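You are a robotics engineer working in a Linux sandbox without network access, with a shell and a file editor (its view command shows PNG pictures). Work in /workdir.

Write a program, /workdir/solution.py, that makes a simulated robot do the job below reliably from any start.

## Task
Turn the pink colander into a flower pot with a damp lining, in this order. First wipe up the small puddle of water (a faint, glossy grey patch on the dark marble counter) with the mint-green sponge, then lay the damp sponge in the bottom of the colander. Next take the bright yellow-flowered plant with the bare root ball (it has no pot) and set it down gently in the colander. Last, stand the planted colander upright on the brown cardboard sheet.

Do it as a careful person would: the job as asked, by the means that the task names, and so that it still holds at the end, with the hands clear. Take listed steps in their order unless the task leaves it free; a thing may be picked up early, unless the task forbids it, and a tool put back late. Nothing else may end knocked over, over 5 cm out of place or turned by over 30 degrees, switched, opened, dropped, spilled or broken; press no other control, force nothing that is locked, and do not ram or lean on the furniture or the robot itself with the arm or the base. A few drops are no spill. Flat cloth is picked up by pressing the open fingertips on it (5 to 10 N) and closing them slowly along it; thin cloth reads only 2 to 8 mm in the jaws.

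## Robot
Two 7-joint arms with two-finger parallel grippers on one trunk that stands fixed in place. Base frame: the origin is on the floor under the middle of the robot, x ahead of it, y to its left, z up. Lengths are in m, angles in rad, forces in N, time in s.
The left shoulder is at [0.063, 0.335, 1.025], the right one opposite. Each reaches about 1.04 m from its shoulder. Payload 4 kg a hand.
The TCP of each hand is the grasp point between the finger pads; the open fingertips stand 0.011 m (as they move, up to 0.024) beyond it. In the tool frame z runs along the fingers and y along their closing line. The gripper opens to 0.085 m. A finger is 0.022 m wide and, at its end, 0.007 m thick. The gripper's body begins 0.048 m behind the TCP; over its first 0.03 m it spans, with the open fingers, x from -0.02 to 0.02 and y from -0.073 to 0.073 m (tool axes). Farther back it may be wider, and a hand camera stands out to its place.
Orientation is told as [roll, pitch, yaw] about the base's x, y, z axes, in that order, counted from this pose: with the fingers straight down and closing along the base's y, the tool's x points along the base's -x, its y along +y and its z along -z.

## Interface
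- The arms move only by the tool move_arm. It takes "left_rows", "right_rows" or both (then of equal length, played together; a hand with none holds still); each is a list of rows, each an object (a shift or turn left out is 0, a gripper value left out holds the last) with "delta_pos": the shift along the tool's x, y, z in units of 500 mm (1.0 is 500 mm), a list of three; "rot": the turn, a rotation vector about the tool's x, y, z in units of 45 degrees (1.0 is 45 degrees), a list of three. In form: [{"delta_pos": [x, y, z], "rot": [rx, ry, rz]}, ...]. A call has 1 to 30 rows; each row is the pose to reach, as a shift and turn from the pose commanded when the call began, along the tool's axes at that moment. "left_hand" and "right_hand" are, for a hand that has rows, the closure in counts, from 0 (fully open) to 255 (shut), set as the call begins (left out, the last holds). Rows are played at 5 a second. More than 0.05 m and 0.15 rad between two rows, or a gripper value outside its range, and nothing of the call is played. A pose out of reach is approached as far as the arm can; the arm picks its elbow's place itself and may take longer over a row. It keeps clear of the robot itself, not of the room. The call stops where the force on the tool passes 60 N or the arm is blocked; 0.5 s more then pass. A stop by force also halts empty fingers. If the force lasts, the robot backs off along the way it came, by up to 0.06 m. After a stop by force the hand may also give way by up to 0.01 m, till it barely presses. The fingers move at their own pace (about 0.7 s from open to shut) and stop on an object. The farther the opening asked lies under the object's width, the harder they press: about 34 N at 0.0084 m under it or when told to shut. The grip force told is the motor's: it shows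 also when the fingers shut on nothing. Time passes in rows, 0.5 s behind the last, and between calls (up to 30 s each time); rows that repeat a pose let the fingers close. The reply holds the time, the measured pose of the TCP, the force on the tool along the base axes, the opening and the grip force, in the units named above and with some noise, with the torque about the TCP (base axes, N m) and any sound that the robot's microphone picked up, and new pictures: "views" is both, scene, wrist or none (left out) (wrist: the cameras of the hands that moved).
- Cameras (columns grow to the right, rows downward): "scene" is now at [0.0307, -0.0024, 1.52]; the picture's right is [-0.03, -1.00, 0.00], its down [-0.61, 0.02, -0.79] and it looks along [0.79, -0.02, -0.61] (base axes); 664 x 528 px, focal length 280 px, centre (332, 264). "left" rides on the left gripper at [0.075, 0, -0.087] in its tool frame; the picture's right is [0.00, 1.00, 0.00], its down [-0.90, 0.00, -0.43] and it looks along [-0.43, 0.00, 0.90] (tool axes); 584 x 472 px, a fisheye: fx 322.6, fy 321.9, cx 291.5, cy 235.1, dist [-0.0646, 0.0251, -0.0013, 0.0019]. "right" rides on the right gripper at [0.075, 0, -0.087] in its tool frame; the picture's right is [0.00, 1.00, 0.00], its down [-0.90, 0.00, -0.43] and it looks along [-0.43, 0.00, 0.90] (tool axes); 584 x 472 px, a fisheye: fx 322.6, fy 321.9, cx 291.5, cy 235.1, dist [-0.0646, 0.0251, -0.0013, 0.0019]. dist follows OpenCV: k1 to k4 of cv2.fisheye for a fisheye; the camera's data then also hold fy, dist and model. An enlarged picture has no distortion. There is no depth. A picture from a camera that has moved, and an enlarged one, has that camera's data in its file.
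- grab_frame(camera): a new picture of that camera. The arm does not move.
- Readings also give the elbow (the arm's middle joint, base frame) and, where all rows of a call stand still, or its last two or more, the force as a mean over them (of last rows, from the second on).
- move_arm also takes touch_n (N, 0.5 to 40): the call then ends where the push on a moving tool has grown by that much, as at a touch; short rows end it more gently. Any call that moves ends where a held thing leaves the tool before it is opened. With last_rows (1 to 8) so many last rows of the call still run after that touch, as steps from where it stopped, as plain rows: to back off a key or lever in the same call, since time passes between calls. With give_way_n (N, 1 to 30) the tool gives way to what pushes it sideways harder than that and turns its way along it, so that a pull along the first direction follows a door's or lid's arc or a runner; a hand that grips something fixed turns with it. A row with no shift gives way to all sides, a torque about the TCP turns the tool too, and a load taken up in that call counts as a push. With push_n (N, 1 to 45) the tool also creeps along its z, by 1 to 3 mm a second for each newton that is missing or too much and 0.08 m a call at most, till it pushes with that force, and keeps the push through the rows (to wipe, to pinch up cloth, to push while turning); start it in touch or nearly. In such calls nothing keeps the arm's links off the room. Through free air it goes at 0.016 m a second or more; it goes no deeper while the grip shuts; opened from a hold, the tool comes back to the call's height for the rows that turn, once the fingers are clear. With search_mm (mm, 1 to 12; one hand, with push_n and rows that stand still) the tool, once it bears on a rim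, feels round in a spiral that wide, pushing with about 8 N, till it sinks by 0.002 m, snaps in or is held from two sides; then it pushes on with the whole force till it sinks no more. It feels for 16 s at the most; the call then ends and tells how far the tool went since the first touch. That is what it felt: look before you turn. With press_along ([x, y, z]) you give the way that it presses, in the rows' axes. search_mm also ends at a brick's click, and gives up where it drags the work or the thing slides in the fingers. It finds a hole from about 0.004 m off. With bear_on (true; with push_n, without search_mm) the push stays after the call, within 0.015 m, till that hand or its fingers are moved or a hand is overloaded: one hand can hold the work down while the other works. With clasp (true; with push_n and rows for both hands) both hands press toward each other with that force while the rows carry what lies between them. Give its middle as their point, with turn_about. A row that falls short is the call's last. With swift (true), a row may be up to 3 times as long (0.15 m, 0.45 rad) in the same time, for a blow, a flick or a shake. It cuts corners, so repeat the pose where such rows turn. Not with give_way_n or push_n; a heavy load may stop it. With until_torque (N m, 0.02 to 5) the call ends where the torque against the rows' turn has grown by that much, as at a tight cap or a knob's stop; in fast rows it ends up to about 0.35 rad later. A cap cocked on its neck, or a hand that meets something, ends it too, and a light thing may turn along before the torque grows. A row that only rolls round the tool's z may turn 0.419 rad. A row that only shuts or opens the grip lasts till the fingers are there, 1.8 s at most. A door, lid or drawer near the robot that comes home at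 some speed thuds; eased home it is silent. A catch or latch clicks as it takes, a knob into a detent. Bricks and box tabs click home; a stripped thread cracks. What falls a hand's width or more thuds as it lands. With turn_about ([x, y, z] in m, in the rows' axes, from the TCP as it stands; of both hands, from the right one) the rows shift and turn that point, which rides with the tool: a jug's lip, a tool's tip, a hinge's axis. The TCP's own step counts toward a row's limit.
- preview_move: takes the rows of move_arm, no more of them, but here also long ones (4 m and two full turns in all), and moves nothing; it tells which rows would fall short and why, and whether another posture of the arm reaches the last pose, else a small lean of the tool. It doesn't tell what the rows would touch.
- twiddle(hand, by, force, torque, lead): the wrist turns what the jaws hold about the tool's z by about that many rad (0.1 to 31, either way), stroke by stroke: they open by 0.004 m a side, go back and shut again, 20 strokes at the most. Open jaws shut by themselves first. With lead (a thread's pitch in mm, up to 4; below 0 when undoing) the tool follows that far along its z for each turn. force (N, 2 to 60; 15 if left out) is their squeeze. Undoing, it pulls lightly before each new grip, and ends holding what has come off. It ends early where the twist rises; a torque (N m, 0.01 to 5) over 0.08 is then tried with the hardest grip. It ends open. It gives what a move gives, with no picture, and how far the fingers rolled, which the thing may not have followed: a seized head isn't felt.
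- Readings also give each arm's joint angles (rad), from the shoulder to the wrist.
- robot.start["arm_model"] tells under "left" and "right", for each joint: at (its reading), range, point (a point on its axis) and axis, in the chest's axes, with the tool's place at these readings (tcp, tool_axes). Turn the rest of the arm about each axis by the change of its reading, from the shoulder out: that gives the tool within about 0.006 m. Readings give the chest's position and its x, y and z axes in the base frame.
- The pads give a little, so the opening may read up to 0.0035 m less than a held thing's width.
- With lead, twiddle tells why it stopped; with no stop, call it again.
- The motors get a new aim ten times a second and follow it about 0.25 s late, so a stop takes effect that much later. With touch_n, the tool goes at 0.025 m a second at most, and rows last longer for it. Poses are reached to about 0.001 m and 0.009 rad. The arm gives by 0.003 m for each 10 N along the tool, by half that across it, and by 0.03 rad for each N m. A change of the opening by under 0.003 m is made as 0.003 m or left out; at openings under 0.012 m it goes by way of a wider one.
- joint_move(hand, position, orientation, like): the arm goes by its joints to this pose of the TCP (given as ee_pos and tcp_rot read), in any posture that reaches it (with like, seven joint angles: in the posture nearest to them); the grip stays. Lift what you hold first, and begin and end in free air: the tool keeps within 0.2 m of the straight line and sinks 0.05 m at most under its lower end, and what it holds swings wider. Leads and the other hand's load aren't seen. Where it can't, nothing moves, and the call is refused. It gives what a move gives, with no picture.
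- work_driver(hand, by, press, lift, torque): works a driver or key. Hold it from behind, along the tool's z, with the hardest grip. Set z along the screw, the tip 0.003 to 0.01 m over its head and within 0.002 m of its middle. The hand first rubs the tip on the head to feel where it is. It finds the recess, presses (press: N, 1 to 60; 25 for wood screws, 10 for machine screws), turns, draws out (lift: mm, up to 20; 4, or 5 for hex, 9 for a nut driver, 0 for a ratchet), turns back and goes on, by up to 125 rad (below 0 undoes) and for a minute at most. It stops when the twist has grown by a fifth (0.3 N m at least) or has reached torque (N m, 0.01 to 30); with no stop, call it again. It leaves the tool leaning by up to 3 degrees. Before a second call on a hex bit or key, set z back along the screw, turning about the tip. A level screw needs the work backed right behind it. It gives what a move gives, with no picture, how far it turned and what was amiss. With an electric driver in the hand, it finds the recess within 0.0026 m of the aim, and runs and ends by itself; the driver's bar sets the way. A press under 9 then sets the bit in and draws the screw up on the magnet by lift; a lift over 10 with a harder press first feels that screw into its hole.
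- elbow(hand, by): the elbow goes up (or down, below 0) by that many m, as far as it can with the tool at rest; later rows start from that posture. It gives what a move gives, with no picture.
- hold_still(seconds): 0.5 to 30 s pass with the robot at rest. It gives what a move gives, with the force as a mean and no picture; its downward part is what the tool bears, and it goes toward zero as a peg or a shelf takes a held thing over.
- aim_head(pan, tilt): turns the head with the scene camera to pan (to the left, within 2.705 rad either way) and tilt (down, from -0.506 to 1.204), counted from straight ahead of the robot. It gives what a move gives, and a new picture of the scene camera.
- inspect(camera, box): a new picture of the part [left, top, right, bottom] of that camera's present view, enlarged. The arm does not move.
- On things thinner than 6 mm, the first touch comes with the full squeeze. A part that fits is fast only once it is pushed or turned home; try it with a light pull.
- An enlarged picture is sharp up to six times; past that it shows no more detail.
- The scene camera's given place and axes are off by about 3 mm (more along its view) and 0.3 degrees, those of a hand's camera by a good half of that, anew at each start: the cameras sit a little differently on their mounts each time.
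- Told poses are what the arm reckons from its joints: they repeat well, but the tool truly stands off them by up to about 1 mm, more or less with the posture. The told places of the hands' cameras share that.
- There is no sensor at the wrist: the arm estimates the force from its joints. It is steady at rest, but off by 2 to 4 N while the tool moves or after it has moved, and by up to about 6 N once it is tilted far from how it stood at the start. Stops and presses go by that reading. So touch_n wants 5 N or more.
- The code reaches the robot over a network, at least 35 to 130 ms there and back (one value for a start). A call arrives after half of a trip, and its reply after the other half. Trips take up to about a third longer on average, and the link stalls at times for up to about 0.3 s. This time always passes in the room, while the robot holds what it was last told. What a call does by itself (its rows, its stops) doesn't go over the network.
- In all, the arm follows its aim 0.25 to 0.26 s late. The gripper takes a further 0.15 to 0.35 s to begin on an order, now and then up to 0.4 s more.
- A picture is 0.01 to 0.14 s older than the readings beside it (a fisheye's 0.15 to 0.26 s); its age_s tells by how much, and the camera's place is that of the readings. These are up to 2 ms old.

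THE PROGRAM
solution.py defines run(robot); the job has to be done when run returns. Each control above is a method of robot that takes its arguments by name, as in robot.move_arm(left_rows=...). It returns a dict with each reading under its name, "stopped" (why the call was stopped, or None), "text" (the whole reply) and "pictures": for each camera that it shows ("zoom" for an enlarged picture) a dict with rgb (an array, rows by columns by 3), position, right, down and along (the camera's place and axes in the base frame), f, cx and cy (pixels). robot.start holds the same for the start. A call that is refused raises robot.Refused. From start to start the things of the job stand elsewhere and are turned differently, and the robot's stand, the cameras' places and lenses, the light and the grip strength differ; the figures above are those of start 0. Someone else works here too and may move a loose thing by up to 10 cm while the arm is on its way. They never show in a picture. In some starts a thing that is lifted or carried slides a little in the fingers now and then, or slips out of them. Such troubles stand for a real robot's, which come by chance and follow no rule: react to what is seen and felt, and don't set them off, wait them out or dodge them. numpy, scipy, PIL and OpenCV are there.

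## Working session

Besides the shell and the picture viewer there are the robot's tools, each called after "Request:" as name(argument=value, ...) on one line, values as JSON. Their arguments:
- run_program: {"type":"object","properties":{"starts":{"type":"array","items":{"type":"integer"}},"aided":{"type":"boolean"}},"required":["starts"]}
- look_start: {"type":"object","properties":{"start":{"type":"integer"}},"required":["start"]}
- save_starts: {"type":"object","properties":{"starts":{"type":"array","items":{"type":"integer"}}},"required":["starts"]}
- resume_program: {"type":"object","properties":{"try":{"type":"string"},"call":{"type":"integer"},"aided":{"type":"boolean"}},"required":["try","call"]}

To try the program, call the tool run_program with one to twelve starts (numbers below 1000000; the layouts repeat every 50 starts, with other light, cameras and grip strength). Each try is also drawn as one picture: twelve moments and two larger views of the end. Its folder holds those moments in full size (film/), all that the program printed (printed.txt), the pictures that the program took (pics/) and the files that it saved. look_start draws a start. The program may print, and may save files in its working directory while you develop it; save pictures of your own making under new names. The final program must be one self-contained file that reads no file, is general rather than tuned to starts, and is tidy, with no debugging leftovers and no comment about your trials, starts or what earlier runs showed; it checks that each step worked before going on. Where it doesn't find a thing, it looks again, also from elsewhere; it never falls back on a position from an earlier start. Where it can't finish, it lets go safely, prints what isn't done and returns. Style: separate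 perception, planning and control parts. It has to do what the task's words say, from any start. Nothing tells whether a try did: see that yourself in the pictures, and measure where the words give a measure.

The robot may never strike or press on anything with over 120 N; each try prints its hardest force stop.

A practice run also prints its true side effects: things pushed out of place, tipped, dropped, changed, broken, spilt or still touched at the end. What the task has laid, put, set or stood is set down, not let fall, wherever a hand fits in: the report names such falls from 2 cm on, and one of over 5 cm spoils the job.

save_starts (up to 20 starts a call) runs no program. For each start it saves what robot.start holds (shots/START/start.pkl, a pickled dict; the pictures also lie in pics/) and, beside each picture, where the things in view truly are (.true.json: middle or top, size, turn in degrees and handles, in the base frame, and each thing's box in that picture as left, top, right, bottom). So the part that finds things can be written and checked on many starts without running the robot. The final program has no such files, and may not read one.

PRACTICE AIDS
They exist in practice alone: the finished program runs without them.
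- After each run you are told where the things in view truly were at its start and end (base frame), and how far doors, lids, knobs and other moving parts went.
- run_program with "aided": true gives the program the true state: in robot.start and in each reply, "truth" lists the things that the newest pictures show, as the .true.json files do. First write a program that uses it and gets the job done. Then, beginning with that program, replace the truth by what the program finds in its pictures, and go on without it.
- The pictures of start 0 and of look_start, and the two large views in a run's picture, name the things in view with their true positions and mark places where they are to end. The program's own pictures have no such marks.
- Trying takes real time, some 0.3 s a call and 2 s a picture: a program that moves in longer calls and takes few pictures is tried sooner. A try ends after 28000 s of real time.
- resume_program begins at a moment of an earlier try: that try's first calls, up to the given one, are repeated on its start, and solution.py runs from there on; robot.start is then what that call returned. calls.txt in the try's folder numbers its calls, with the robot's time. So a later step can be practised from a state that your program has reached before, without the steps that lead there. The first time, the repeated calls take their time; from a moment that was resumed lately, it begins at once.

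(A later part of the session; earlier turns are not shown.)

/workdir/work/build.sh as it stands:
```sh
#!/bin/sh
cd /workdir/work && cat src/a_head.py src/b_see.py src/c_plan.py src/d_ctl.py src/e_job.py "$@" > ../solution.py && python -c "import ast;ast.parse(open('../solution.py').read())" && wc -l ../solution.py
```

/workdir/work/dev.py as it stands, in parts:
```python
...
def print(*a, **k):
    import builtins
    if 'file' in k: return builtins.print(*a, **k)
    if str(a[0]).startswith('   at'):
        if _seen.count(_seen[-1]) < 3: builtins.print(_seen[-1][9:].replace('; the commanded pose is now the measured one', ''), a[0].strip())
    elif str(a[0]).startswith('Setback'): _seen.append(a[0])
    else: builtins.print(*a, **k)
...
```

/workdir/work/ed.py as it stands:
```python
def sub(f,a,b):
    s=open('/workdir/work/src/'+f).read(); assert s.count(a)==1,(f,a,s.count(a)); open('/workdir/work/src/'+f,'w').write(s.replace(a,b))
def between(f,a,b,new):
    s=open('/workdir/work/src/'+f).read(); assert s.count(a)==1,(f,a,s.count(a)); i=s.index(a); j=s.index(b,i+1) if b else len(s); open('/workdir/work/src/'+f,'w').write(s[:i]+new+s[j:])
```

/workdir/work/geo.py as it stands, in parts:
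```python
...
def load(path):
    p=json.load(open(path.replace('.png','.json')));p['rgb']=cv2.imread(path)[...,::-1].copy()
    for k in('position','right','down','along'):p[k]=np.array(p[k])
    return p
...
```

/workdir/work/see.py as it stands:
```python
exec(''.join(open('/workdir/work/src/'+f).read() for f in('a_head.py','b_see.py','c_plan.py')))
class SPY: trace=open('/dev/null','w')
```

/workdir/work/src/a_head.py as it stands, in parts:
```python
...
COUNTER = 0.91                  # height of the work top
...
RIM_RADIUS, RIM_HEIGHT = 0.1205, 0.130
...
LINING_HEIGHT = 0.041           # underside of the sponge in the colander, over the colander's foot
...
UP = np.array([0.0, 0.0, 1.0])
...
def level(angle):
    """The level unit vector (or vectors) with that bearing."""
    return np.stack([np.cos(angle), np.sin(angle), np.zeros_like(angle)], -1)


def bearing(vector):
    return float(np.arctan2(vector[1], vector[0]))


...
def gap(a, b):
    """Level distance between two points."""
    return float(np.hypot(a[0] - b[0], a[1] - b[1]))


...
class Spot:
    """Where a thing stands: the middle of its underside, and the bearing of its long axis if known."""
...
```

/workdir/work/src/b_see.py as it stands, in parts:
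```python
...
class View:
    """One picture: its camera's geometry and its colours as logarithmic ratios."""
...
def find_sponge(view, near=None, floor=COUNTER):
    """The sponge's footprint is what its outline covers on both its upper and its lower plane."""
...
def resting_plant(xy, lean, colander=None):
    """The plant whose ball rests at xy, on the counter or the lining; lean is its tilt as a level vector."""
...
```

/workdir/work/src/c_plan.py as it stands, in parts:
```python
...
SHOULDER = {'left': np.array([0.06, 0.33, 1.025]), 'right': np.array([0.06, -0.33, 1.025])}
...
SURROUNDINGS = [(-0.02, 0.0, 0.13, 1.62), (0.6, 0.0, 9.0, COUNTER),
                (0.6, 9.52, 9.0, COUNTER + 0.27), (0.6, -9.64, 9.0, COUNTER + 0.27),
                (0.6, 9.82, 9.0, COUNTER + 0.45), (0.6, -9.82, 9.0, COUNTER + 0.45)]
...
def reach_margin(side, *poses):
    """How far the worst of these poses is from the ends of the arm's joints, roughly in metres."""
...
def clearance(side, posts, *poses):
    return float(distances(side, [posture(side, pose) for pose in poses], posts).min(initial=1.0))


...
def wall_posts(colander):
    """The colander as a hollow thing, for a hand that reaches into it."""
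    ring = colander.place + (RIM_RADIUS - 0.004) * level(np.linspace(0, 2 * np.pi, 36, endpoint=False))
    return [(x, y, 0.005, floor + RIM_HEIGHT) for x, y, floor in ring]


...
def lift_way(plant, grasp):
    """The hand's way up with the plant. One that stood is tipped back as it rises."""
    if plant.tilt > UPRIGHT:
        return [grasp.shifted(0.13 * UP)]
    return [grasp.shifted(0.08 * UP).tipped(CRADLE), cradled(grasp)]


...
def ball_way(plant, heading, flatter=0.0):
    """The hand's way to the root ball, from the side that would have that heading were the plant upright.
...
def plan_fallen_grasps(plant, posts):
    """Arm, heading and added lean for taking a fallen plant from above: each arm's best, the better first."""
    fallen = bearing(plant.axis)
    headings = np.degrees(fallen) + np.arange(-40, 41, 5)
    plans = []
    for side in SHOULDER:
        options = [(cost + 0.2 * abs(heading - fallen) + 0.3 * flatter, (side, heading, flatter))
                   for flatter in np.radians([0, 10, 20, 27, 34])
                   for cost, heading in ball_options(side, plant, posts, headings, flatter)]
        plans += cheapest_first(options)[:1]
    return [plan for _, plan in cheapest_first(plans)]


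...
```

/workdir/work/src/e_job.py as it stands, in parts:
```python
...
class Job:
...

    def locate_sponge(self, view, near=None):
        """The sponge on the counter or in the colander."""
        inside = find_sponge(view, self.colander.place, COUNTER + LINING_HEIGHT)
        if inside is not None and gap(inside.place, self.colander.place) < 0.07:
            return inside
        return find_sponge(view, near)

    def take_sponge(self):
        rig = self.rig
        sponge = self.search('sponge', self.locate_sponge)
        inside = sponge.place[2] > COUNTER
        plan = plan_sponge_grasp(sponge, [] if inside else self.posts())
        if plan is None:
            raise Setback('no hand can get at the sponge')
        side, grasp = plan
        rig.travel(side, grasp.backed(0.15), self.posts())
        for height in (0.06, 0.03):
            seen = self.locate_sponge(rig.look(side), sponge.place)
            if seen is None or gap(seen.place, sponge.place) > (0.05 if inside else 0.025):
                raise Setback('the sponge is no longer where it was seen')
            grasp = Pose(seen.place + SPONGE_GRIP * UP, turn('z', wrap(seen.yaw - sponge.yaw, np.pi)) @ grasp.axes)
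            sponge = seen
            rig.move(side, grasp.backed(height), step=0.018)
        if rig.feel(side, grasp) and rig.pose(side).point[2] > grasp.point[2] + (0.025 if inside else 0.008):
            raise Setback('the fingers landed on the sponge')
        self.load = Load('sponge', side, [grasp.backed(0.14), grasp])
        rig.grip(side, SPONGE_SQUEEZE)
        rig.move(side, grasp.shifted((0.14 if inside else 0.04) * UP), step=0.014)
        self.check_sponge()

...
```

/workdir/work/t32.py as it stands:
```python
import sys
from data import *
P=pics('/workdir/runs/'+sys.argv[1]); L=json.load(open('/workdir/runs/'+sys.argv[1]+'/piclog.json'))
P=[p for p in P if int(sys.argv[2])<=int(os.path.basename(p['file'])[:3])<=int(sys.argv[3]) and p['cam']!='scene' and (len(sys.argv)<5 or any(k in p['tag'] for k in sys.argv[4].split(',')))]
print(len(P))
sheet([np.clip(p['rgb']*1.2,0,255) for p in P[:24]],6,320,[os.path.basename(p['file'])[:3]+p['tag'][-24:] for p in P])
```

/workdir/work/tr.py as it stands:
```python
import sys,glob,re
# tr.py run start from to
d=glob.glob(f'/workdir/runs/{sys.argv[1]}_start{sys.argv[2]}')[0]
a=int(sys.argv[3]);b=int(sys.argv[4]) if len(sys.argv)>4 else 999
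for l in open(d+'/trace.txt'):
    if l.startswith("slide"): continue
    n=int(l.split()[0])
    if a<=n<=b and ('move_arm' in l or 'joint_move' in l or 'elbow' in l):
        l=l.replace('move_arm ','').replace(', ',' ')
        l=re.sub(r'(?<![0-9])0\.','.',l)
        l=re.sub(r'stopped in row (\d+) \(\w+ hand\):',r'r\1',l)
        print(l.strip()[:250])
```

View /workdir/work/a.png

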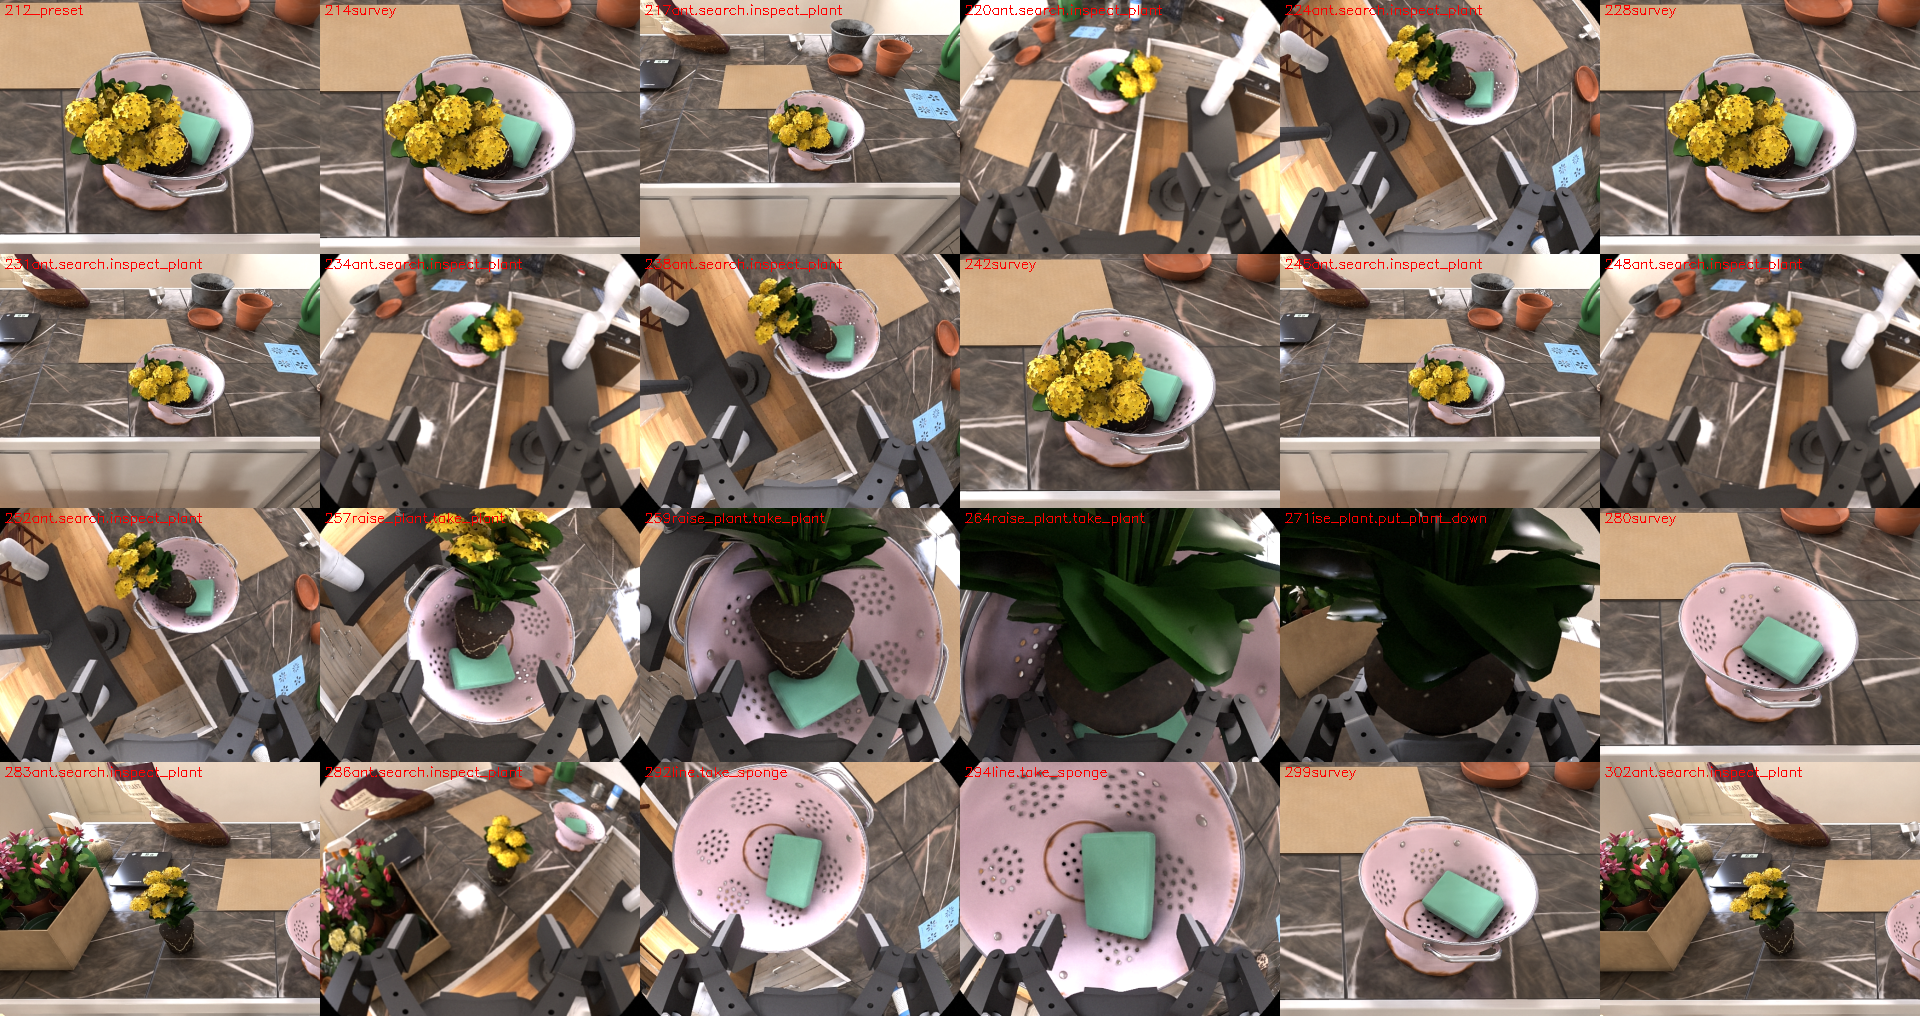

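```bash
cd /workdir/work; cat > /tmp/t.py <<'E'
import sys; sys.path.insert(0,'/workdir/work')
from data import *
from see import *
for f in ('292_right','294_right'):
    v=View(load(f'/workdir/runs/052_start5/pics/{f}.png'))
    for h in (0.041,0.053,0.065):
        print(f,h,find_sponge(v,np.array([.526,-.172,0]),COUNTER+h))
col=Spot(np.array([.527,-.165,.91]),0.03)
for v in ([ 0.488,-0.167,-0.561,0.412,-0.01 ],[ 0.493,-0.181,-0.465,0.546,-0.03 ]):
    p=resting_plant(np.array(v[:2]),np.array(v[2:4]),col.place); p.ball[2]+=v[4]
    print(p,np.degrees(p.tilt))
    for side in SHOULDER:
        for fl in (0,10,20):
            o=[]
            for h in np.degrees(bearing(p.axis))+np.arange(-40,41,20):
                way=ball_way(p,np.radians(h),np.radians(fl))
                o.append((round(reach_margin(side,way[0],way[3],lift_way(p,way[4])[-1]),3),round(clearance(side,wall_posts(col),way[0],way[1],way[3]),3),round(clearance(side,SURROUNDINGS,way[0],way[1],way[3]),3)))
            print(side,fl,[tuple(map(float,x)) for x in o])
E
python /tmp/t.py
```

```text
292_right 0.041 Spot(place=array([ 0.53401942, -0.21382827,  0.951     ]), yaw=0.6728324169398437)
292_right 0.053 Spot(place=array([ 0.53720118, -0.21100564,  0.963     ]), yaw=0.6666929180328007)
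292_right 0.065 Spot(place=array([ 0.54073249, -0.20790182,  0.975     ]), yaw=0.670521688299542)
294_right 0.041 None
294_right 0.053 Spot(place=array([ 0.5349714 , -0.21185769,  0.963     ]), yaw=0.705568212401872)
294_right 0.065 Spot(place=array([ 0.53991554, -0.20826379,  0.975     ]), yaw=0.7022569227125744)
Plant(ball=array([ 0.488     , -0.167     ,  1.00701761]), axis=array([-0.5167872 ,  0.37953   ,  0.76739036])) 39.8798793674008
left 0 [(-0.215, -0.029, 0.036), (-0.233, -0.029, 0.038), (-0.224, -0.025, 0.049), (-0.189, -0.018, 0.047), (-0.129, -0.016, 0.052)]
left 10 [(-0.254, -0.038, 0.035), (-0.273, -0.042, 0.036), (-0.264, -0.039, 0.046), (-0.228, -0.022, 0.043), (-0.168, -0.019, 0.047)]
left 20 [(-0.287, -0.041, 0.038), (-0.305, -0.031, 0.039), (-0.296, -0.031, 0.048), (-0.262, -0.04, 0.044), (-0.202, -0.027, 0.046)]
right 0 [(0.024, -0.013, 0.063), (0.024, -0.004, 0.072), (-0.043, 0.014, 0.083), (-0.095, 0.029, 0.072), (-0.121, 0.022, 0.063)]
right 10 [(0.013, -0.017, 0.063), (0.005, -0.006, 0.072), (-0.08, 0.011, 0.083), (-0.109, 0.029, 0.072), (-0.134, 0.014, 0.063)]
right 20 [(0.006, -0.016, 0.063), (-0.014, -0.005, 0.072), (-0.086, 0.01, 0.083), (-0.115, 0.011, 0.072), (-0.144, -0.001, 0.061)]
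Plant(ball=array([ 0.493     , -0.181     ,  0.98706781]), axis=array([-0.42615123,  0.50038402,  0.75366502])) 41.091141391684296
left 0 [(-0.176, -0.022, 0.023), (-0.215, -0.02, 0.023), (-0.227, -0.019, 0.03), (-0.214, -0.019, 0.023), (-0.175, -0.02, 0.024)]
left 10 [(-0.219, -0.039, 0.021), (-0.257, -0.037, 0.02), (-0.27, -0.041, 0.027), (-0.257, -0.033, 0.02), (-0.218, -0.023, 0.021)]
left 20 [(-0.256, -0.049, 0.023), (-0.293, -0.04, 0.022), (-0.305, -0.031, 0.029), (-0.292, -0.038, 0.022), (-0.255, -0.035, 0.023)]
right 0 [(0.024, -0.02, 0.042), (0.051, -0.015, 0.052), (-0.005, -0.002, 0.063), (-0.087, 0.014, 0.052), (-0.116, 0.02, 0.042)]
right 10 [(0.008, -0.028, 0.042), (0.038, -0.017, 0.052), (-0.023, -0.005, 0.063), (-0.093, 0.011, 0.052), (-0.125, -0.001, 0.042)]
right 20 [(-0.002, -0.031, 0.042), (0.021, -0.019, 0.052), (-0.04, -0.012, 0.063), (-0.098, -0.012, 0.052), (-0.13, -0.021, 0.042)]
```

```bash
cd /workdir/work; cat > /tmp/c.py <<'E'
import sys; sys.path.insert(0,'/workdir/work')
from see import *
for c in ([.43,.06],[.45,-.09],[.53,-.17],[.56,-.25],[.55,0]):
    col=Spot(np.array([*c,.91]),0.03)
    for tilt,off,dz in ((42,.035,-.015),(57,.02,0),(28,0.01,0)):
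        s=''
        for b in np.radians(np.arange(-180,180,15)):
            p=resting_plant(col.place[:2]+off*level(b)[:2],np.radians(tilt)*level(b)[:2],col.place); p.ball[2]+=dz
            pl=plan_fallen_grasps(p,wall_posts(col))
            s+=pl[0][0][0] if pl else '.'
        print(c,tilt,s,flush=True)
E
time python /tmp/c.py > /tmp/c0.txt; cat > /tmp/e.py <<'E'
from ed import *
sub('c_plan.py','''    headings = np.degrees(fallen) + np.arange(-40, 41, 5)
''','''    spread = np.degrees(np.arcsin(min(0.64 / np.sin(plant.tilt), 1)))      # any wider, and one finger is under the ball
    headings = np.degrees(fallen) + np.linspace(-spread, spread, 17)
''')
sub('c_plan.py','''    """The colander as a hollow thing, for a hand that reaches into it."""
    ring = colander.place + (RIM_RADIUS - 0.004)''','''    """The colander as a hollow thing that gives way a little, for a hand that reaches into it."""
    ring = colander.place + (RIM_RADIUS + 0.005)''')
between('e_job.py','    def locate_sponge(','    def take_sponge(','''    def locate_sponge(self, view, near=None):
        """The sponge in the colander, on its bottom or some way up its wall, or else on the counter."""
        for rise in (0.0, 0.012, 0.024):
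            inside = find_sponge(view, self.colander.place, COUNTER + LINING_HEIGHT + rise)
            if inside is not None and gap(inside.place, self.colander.place) < 0.07:
                return inside
        return find_sponge(view, near)

''')
E
PYTHONPATH=. python /tmp/e.py; python /tmp/c.py > /tmp/c1.txt; paste /tmp/c0.txt /tmp/c1.txt; ./build.sh dev.py x7.py
```

```text
[0.43, 0.06] 42 rlllllllllllllrlrrrrrrrr	[0.43, 0.06] 42 rlllllllllllllrrrrrrrrrr
[0.43, 0.06] 57 llllllllllllrllrrrrrrrrr	[0.43, 0.06] 57 llllllllllllrllrrrrrrrrr
[0.43, 0.06] 28 rlllllllllllllrrrrrrrrrr	[0.43, 0.06] 28 rlllllllllllllrrrrrrrrrr
[0.45, -0.09] 42 lllllllllllrrrrrrrrrrrrr	[0.45, -0.09] 42 lllllllllrlrrrrrrrrrrrrr
[0.45, -0.09] 57 rlllllllllrrrrrrrrrrrrrr	[0.45, -0.09] 57 rlllllllllrrrrrrrrrrrrrr
[0.45, -0.09] 28 llllllllllrrrrrrrrrrrrrr	[0.45, -0.09] 28 llllllllllrrrrrrrrrrrrrr
[0.53, -0.17] 42 lllllllrrrrrrrrrrrrrrrrr	[0.53, -0.17] 42 lllllllrrrrrrrrrrrrrrrrr
[0.53, -0.17] 57 lllrrrrrrrrrrrrrrrrrrrrr	[0.53, -0.17] 57 lllrrrrrrrrrrrrrrrrrrrrr
[0.53, -0.17] 28 .llllllllrrrrrrrrrrrrrr.	[0.53, -0.17] 28 .llllllllrrrrrrrrrrrrrrr
[0.56, -0.25] 42 .llrrrrrrrrrrrrrrrrrrrrr	[0.56, -0.25] 42 ..lrrrrrrrrrrrrrrrrrrrrr
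[0.56, -0.25] 57 .lrrrrrrrrrrrrrrrrrrrrrr	[0.56, -0.25] 57 llrrrrrrrrrrrrrrrrrrrrrr
[0.56, -0.25] 28 ..llllllrrrrrrrrrrrrrrr.	[0.56, -0.25] 28 ..llllllrrrrrrrrrrrrrrr.
[0.55, 0] 42 lllllllllllllrrrrrrrrrrr	[0.55, 0] 42 lllllllllllllrrrrrrrrrrr
[0.55, 0] 57 lllllllllllllrrrrrrrrrrr	[0.55, 0] 57 lllllllllllllrrrrrrrrrrr
[0.55, 0] 28 .lllllllllrllrlrrrrrrrrr	[0.55, 0] 28 .lllllllllrllrlrrrrrrrrr
1681 ../solution.py
real	2m14.487s
user	2m14.573s
sys	0m0.040s
```

Request:
resume_program(try="051_start5", call=173, aided=true)

```text
start 5: the program ran to its end; ended at 792 s after 199 calls; force stops 0; side effects: none; picture: runs/053_start5/film.png
truly, at the start (base frame, m): mint sponge middle [0.55, -0.42, 0.922]; colander middle [0.557, -0.184, 0.976], turned -3.0 degrees; yellow kalanchoe middle [0.595, 0.334, 1.023], turned 147.0 degrees; spray card top [0.87, -0.038, 0.913], turned 90.0 degrees
truly, at the end (base frame, m): mint sponge middle [0.885, -0.035, 0.961]; colander middle [0.88, -0.034, 0.98], turned -43.0 degrees; yellow kalanchoe middle [0.864, -0.023, 1.082], turned 46.0 degrees; spray card top [0.87, -0.038, 0.913], turned 90.0 degrees; rain boot middle [0.28, -1.0, 1.096], turned -70.0 degrees; lid middle [0.51, -0.85, 1.087], turned 90.0 degrees; spray paint can middle [0.51, -0.85, 0.998], turned 90.0 degrees; cream kalanchoe middle [0.551, 0.648, 1.032], turned 90.0 degrees
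truly, parts that move: right wall cupboard door turns from 0 (shut) to 108 (open) degrees: 0 at the start, 0 to 0 on the way, 0 at the end; plant mister trigger turns from 0 (shut) to 20 (open) degrees: -0 at the start, -0 to -0 on the way, -0 at the end
the right hand fell short of [ 0.496 -0.165  1.001]. at 22 raise_plant.take_plant
the sponge is not in the hand. at 83 line.take_sponge.check_sponge
The job is done.
steps raise_plant retreat raise_plant line retreat line pot stand
END min[0.885, -0.035, 0.961] tNone col[0.88, -0.034, 0.98] t0 yel[0.864, -0.023, 1.082] t5
```

```bash
cd /workdir/work; ls ../runs | tail -3; python tr.py 053 5 15 24 | cut -c1-250; echo; python tr.py 053 5 76 86 | cut -c1-250; echo;  python tr.py 053 5 98 112 | cut -c1-250; python t32.py 053_start5 0 999 take_sponge,take_plant,line
```

```text
051_start9
052_start5
053_start5
15 407.3 locate_plant.search.inspect_plant joint_move r [.218 -.6861 1.2805] F [.0 .1 .8] w .0852 g .0 q [-1.1 -.1 .0 1.2 -.0 1.6 .0] | co[.527 -.165 .976] 2.0 t0 ye[.463 -.137 1.052] 165.0 t42
16 420.2 raise_plant.take_plant joint_move r [.4199 -.4933 1.2638] F [.2 1.9 .4] w .0852 g .1 q [-.6 .1 .0 1.2 -.3 1.7 1.2] | co[.527 -.165 .976] 2.0 t0 ye[.463 -.137 1.052] 165.0 t42
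17 424.3 raise_plant.take_plant joint_move r [.5045 -.2252 1.1466] F [.6 .0 -.2] w .0852 g .0 q [-.1 .5 -.0 1.1 -.5 1.8 2.3] | co[.527 -.165 .976] 2.0 t0 ye[.463 -.137 1.052] 165.0 t42
19 426.7 raise_plant.take_plant r [.5027 -.207 1.0479] F [2.5 .7 -.3] w .0852 g .1 q [-.1 .4 -.0 1.5 -.6 1.4 2.3] | co[.527 -.165 .976] 2.0 t0 ye[.463 -.137 1.052] 165.0 t42
21 427.7 raise_plant.take_plant r [.5026 -.2057 1.0469] F [.5 2.0 1.3] w .0852 g .1 q [-.1 .4 -.0 1.5 -.6 1.3 2.3] | co[.527 -.165 .976] 2.0 t0 ye[.463 -.137 1.052] 165.0 t42
22 429.8 raise_plant.take_plant r [.5045 -.203 1.0321] F [1.7 .9 -.9] w .0852 g .0 q [-.1 .4 -.0 1.6 -.6 1.3 2.3] | co[.527 -.165 .976] 2.0 t0 ye[.461 -.137 1.051] 162.0 t42 STOP r8 the force on the tool changed by as much as was asked; the
23 432.6 retreat r [.5052 -.2353 1.1231] F [1.0 1.4 -2.7] w .0852 g .1 q [-.2 .4 -.0 1.3 -.5 1.6 2.2] | co[.527 -.165 .976] 2.0 t0 ye[.461 -.137 1.051] 162.0 t42
24 436.6 survey.clear_hands joint_move r [.4177 -.4983 1.2505] F [.8 -.1 .6] w .0852 g .1 q [-.5 -.0 .1 1.3 -.3 1.6 1.1] |

77 560.1 line.take_sponge r [.5368 -.2066 1.0355] F [.5 2.4 1.3] w .0852 g .1 q [.3 .5 .0 1.3 -.0 1.4 .5] | mi[.542 -.202 .971]  t co[.526 -.168 .976] -1.0 t0
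79 561.2 line.take_sponge r [.5387 -.2075 1.0162] F [1.4 .6 1.0] w .0852 g .0 q [.3 .5 .0 1.3 -.0 1.3 .5] | mi[.542 -.202 .971]  t co[.526 -.168 .976] -1.0 t0
80 563.4 line.take_sponge r [.5384 -.2065 .9888] F [-.2 .4 3.5] w .0852 g .0 q [.3 .5 .0 1.4 .0 1.2 .5] | mi[.544 -.206 .972]  t co[.528 -.171 .979] .0 t2
81 565.3 line.take_sponge r [.5386 -.2067 .988] F [-.6 1.2 2.1] w .0504 g 1.6 q [.3 .5 .0 1.4 -.0 1.2 .5] | mi[.54 -.2 .967]  t co[.528 -.17 .976] -1.0 t0
82 568.3 line.take_sponge r [.5385 -.2073 1.1267] F [1.6 2.1 -.4] w .0528 g .0 q [.2 .4 .0 1.0 -.0 1.7 .5] | mi[.535 -.197 .967]  t co[.528 -.17 .976] -1.0 t0
84 571.1 retreat r [.5381 -.2075 1.2259] F [.4 .8 .6] w .0528 g .1 q [.3 .5 .1 .6 -.0 2.1 .6] | co[.528 -.17 .976] -1.0 t0 ye[.567 .187 1.023] 66.0 t0
85 575.6 survey.clear_hands joint_move r [.2183 -.6867 1.2801] F [1.2 .1 .7] w .0528 g .0 q [-1.2 -.0 -.0 1.2 -.0 1.6 .0] |
86 577.3 survey.clear_hands r [.2184 -.6866 1.2801] F [1.3 .1 .7] w .0849 g .1 q [-1.2 -.0 -.0 1.2 -.0 1.6 .0] |

98 598.9 line.take_sponge joint_move r [.4395 -.511 1.2765] F [.0 .9 1.2] w .0849 g .0 q [-.5 .1 -.0 1.1 .0 1.6 .3] | mi[.535 -.197 .967]  t co[.528 -.17 .976] -1.0 t0
99 601.5 line.take_sponge joint_move r [.5444 -.1971 1.1251] F [.3 -.3 .4] w .0849 g .0 q [.3 .5 -.0 1.0 .0 1.7 .6] | mi[.535 -.197 .967]  t co[.528 -.17 .976] -1.0 t0
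101 603.8 line.take_sponge r [.5315 -.2006 1.0346] F [.2 1.8 1.3] w .0849 g .1 q [.3 .4 .0 1.3 -.0 1.4 .5] | mi[.535 -.197 .967]  t co[.528 -.17 .976] -1.0 t0
103 604.9 line.take_sponge r [.5282 -.2019 1.005] F [-.8 .6 .6] w .0849 g .1 q [.3 .4 -.0 1.4 .0 1.3 .5] | mi[.535 -.197 .967]  t co[.528 -.17 .976] -1.0 t0
104 607.5 line.take_sponge r [.5283 -.2021 .9785] F [-1.0 3.5 1.3] w .0849 g .0 q [.3 .5 .0 1.5 .0 1.2 .5] | mi[.535 -.197 .967]  t co[.528 -.17 .976] -1.0 t0 STOP r9 the force on the tool changed by as much as was asked; the
105 609.3 line.take_sponge r [.5285 -.2023 .9788] F [.7 .7 .2] w .0528 g 3.3 q [.3 .5 -.0 1.5 .0 1.2 .5] | mi[.534 -.196 .964]  t co[.528 -.17 .976] -1.0 t0
106 612.4 line.take_sponge r [.5285 -.2019 1.1149] F [.5 .9 -.4] w .0528 g 2.5 q [.3 .4 -.0 1.1 .0 1.6 .5] | mi[.534 -.196 1.097]  t co[.528 -.17 .976] -1.0 t0
108 613.7 line joint_move r [.5332 -.1795 1.1099] F [1.3 .4 -2.1] w .0528 g 2.6 q [.3 .5 -.0 1.1 .0 1.6 .6] | mi[.537 -.172 1.092]  t co[.528 -.17 .976] -1.0 t0
111 617.3 line r [.5266 -.172 .9948] F [-.3 .5 .8] w .0528 g 3.1 q [.3 .5 -.0 1.4 .0 1.3 .6] | mi[.531 -.165 .978]  t co[.528 -.17 .976] -1.0 t0
112 620.0 line r [.5268 -.1718 .9664] F [-.2 -.6 4.2] w .0531 g 4.5 q [.3 .5 -.0 1.5 .0 1.2 .6] | mi[.531 -.165 .96]  t co[.528 -.17 .976] -1.0 t0 STOP r9 the force on the tool changed by as much as was asked; the
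17
```

View /workdir/work/a.png

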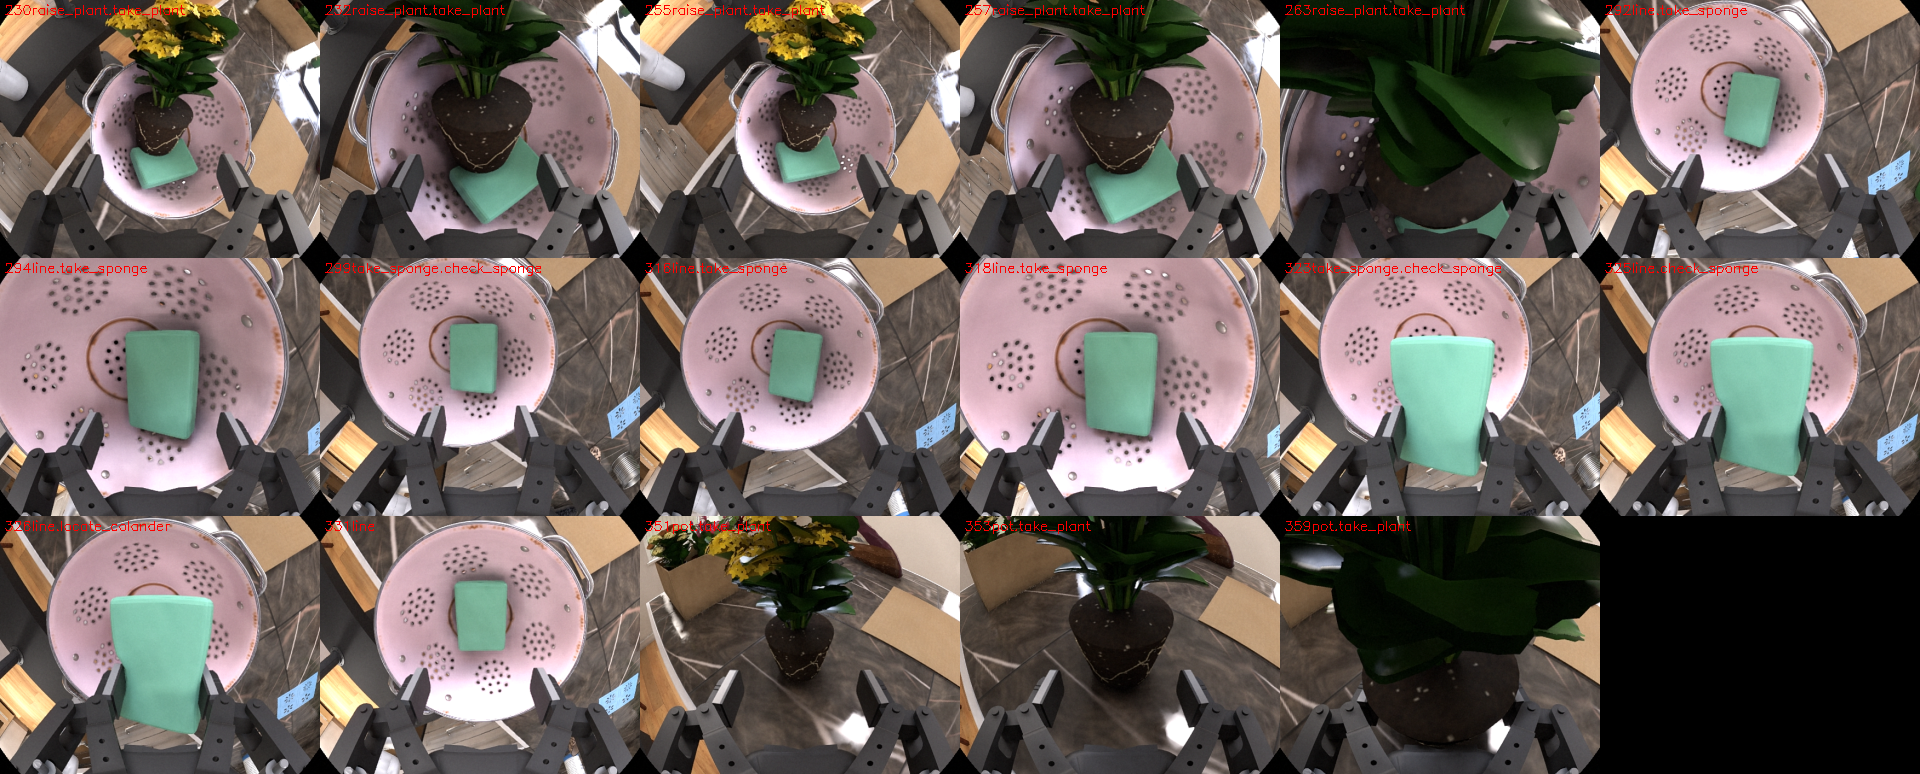

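```bash
cd /workdir/work; cat > /tmp/e.py <<'E'
from ed import *
sub('e_job.py','''< 0.07:
                return inside
''','''< 0.07:
                return Spot(inside.place - rise * UP, inside.yaw)       # the fingers feel their way down to it
''')
E
PYTHONPATH=. python /tmp/e.py; ./build.sh dev.py
```

```text
1667 ../solution.py
```

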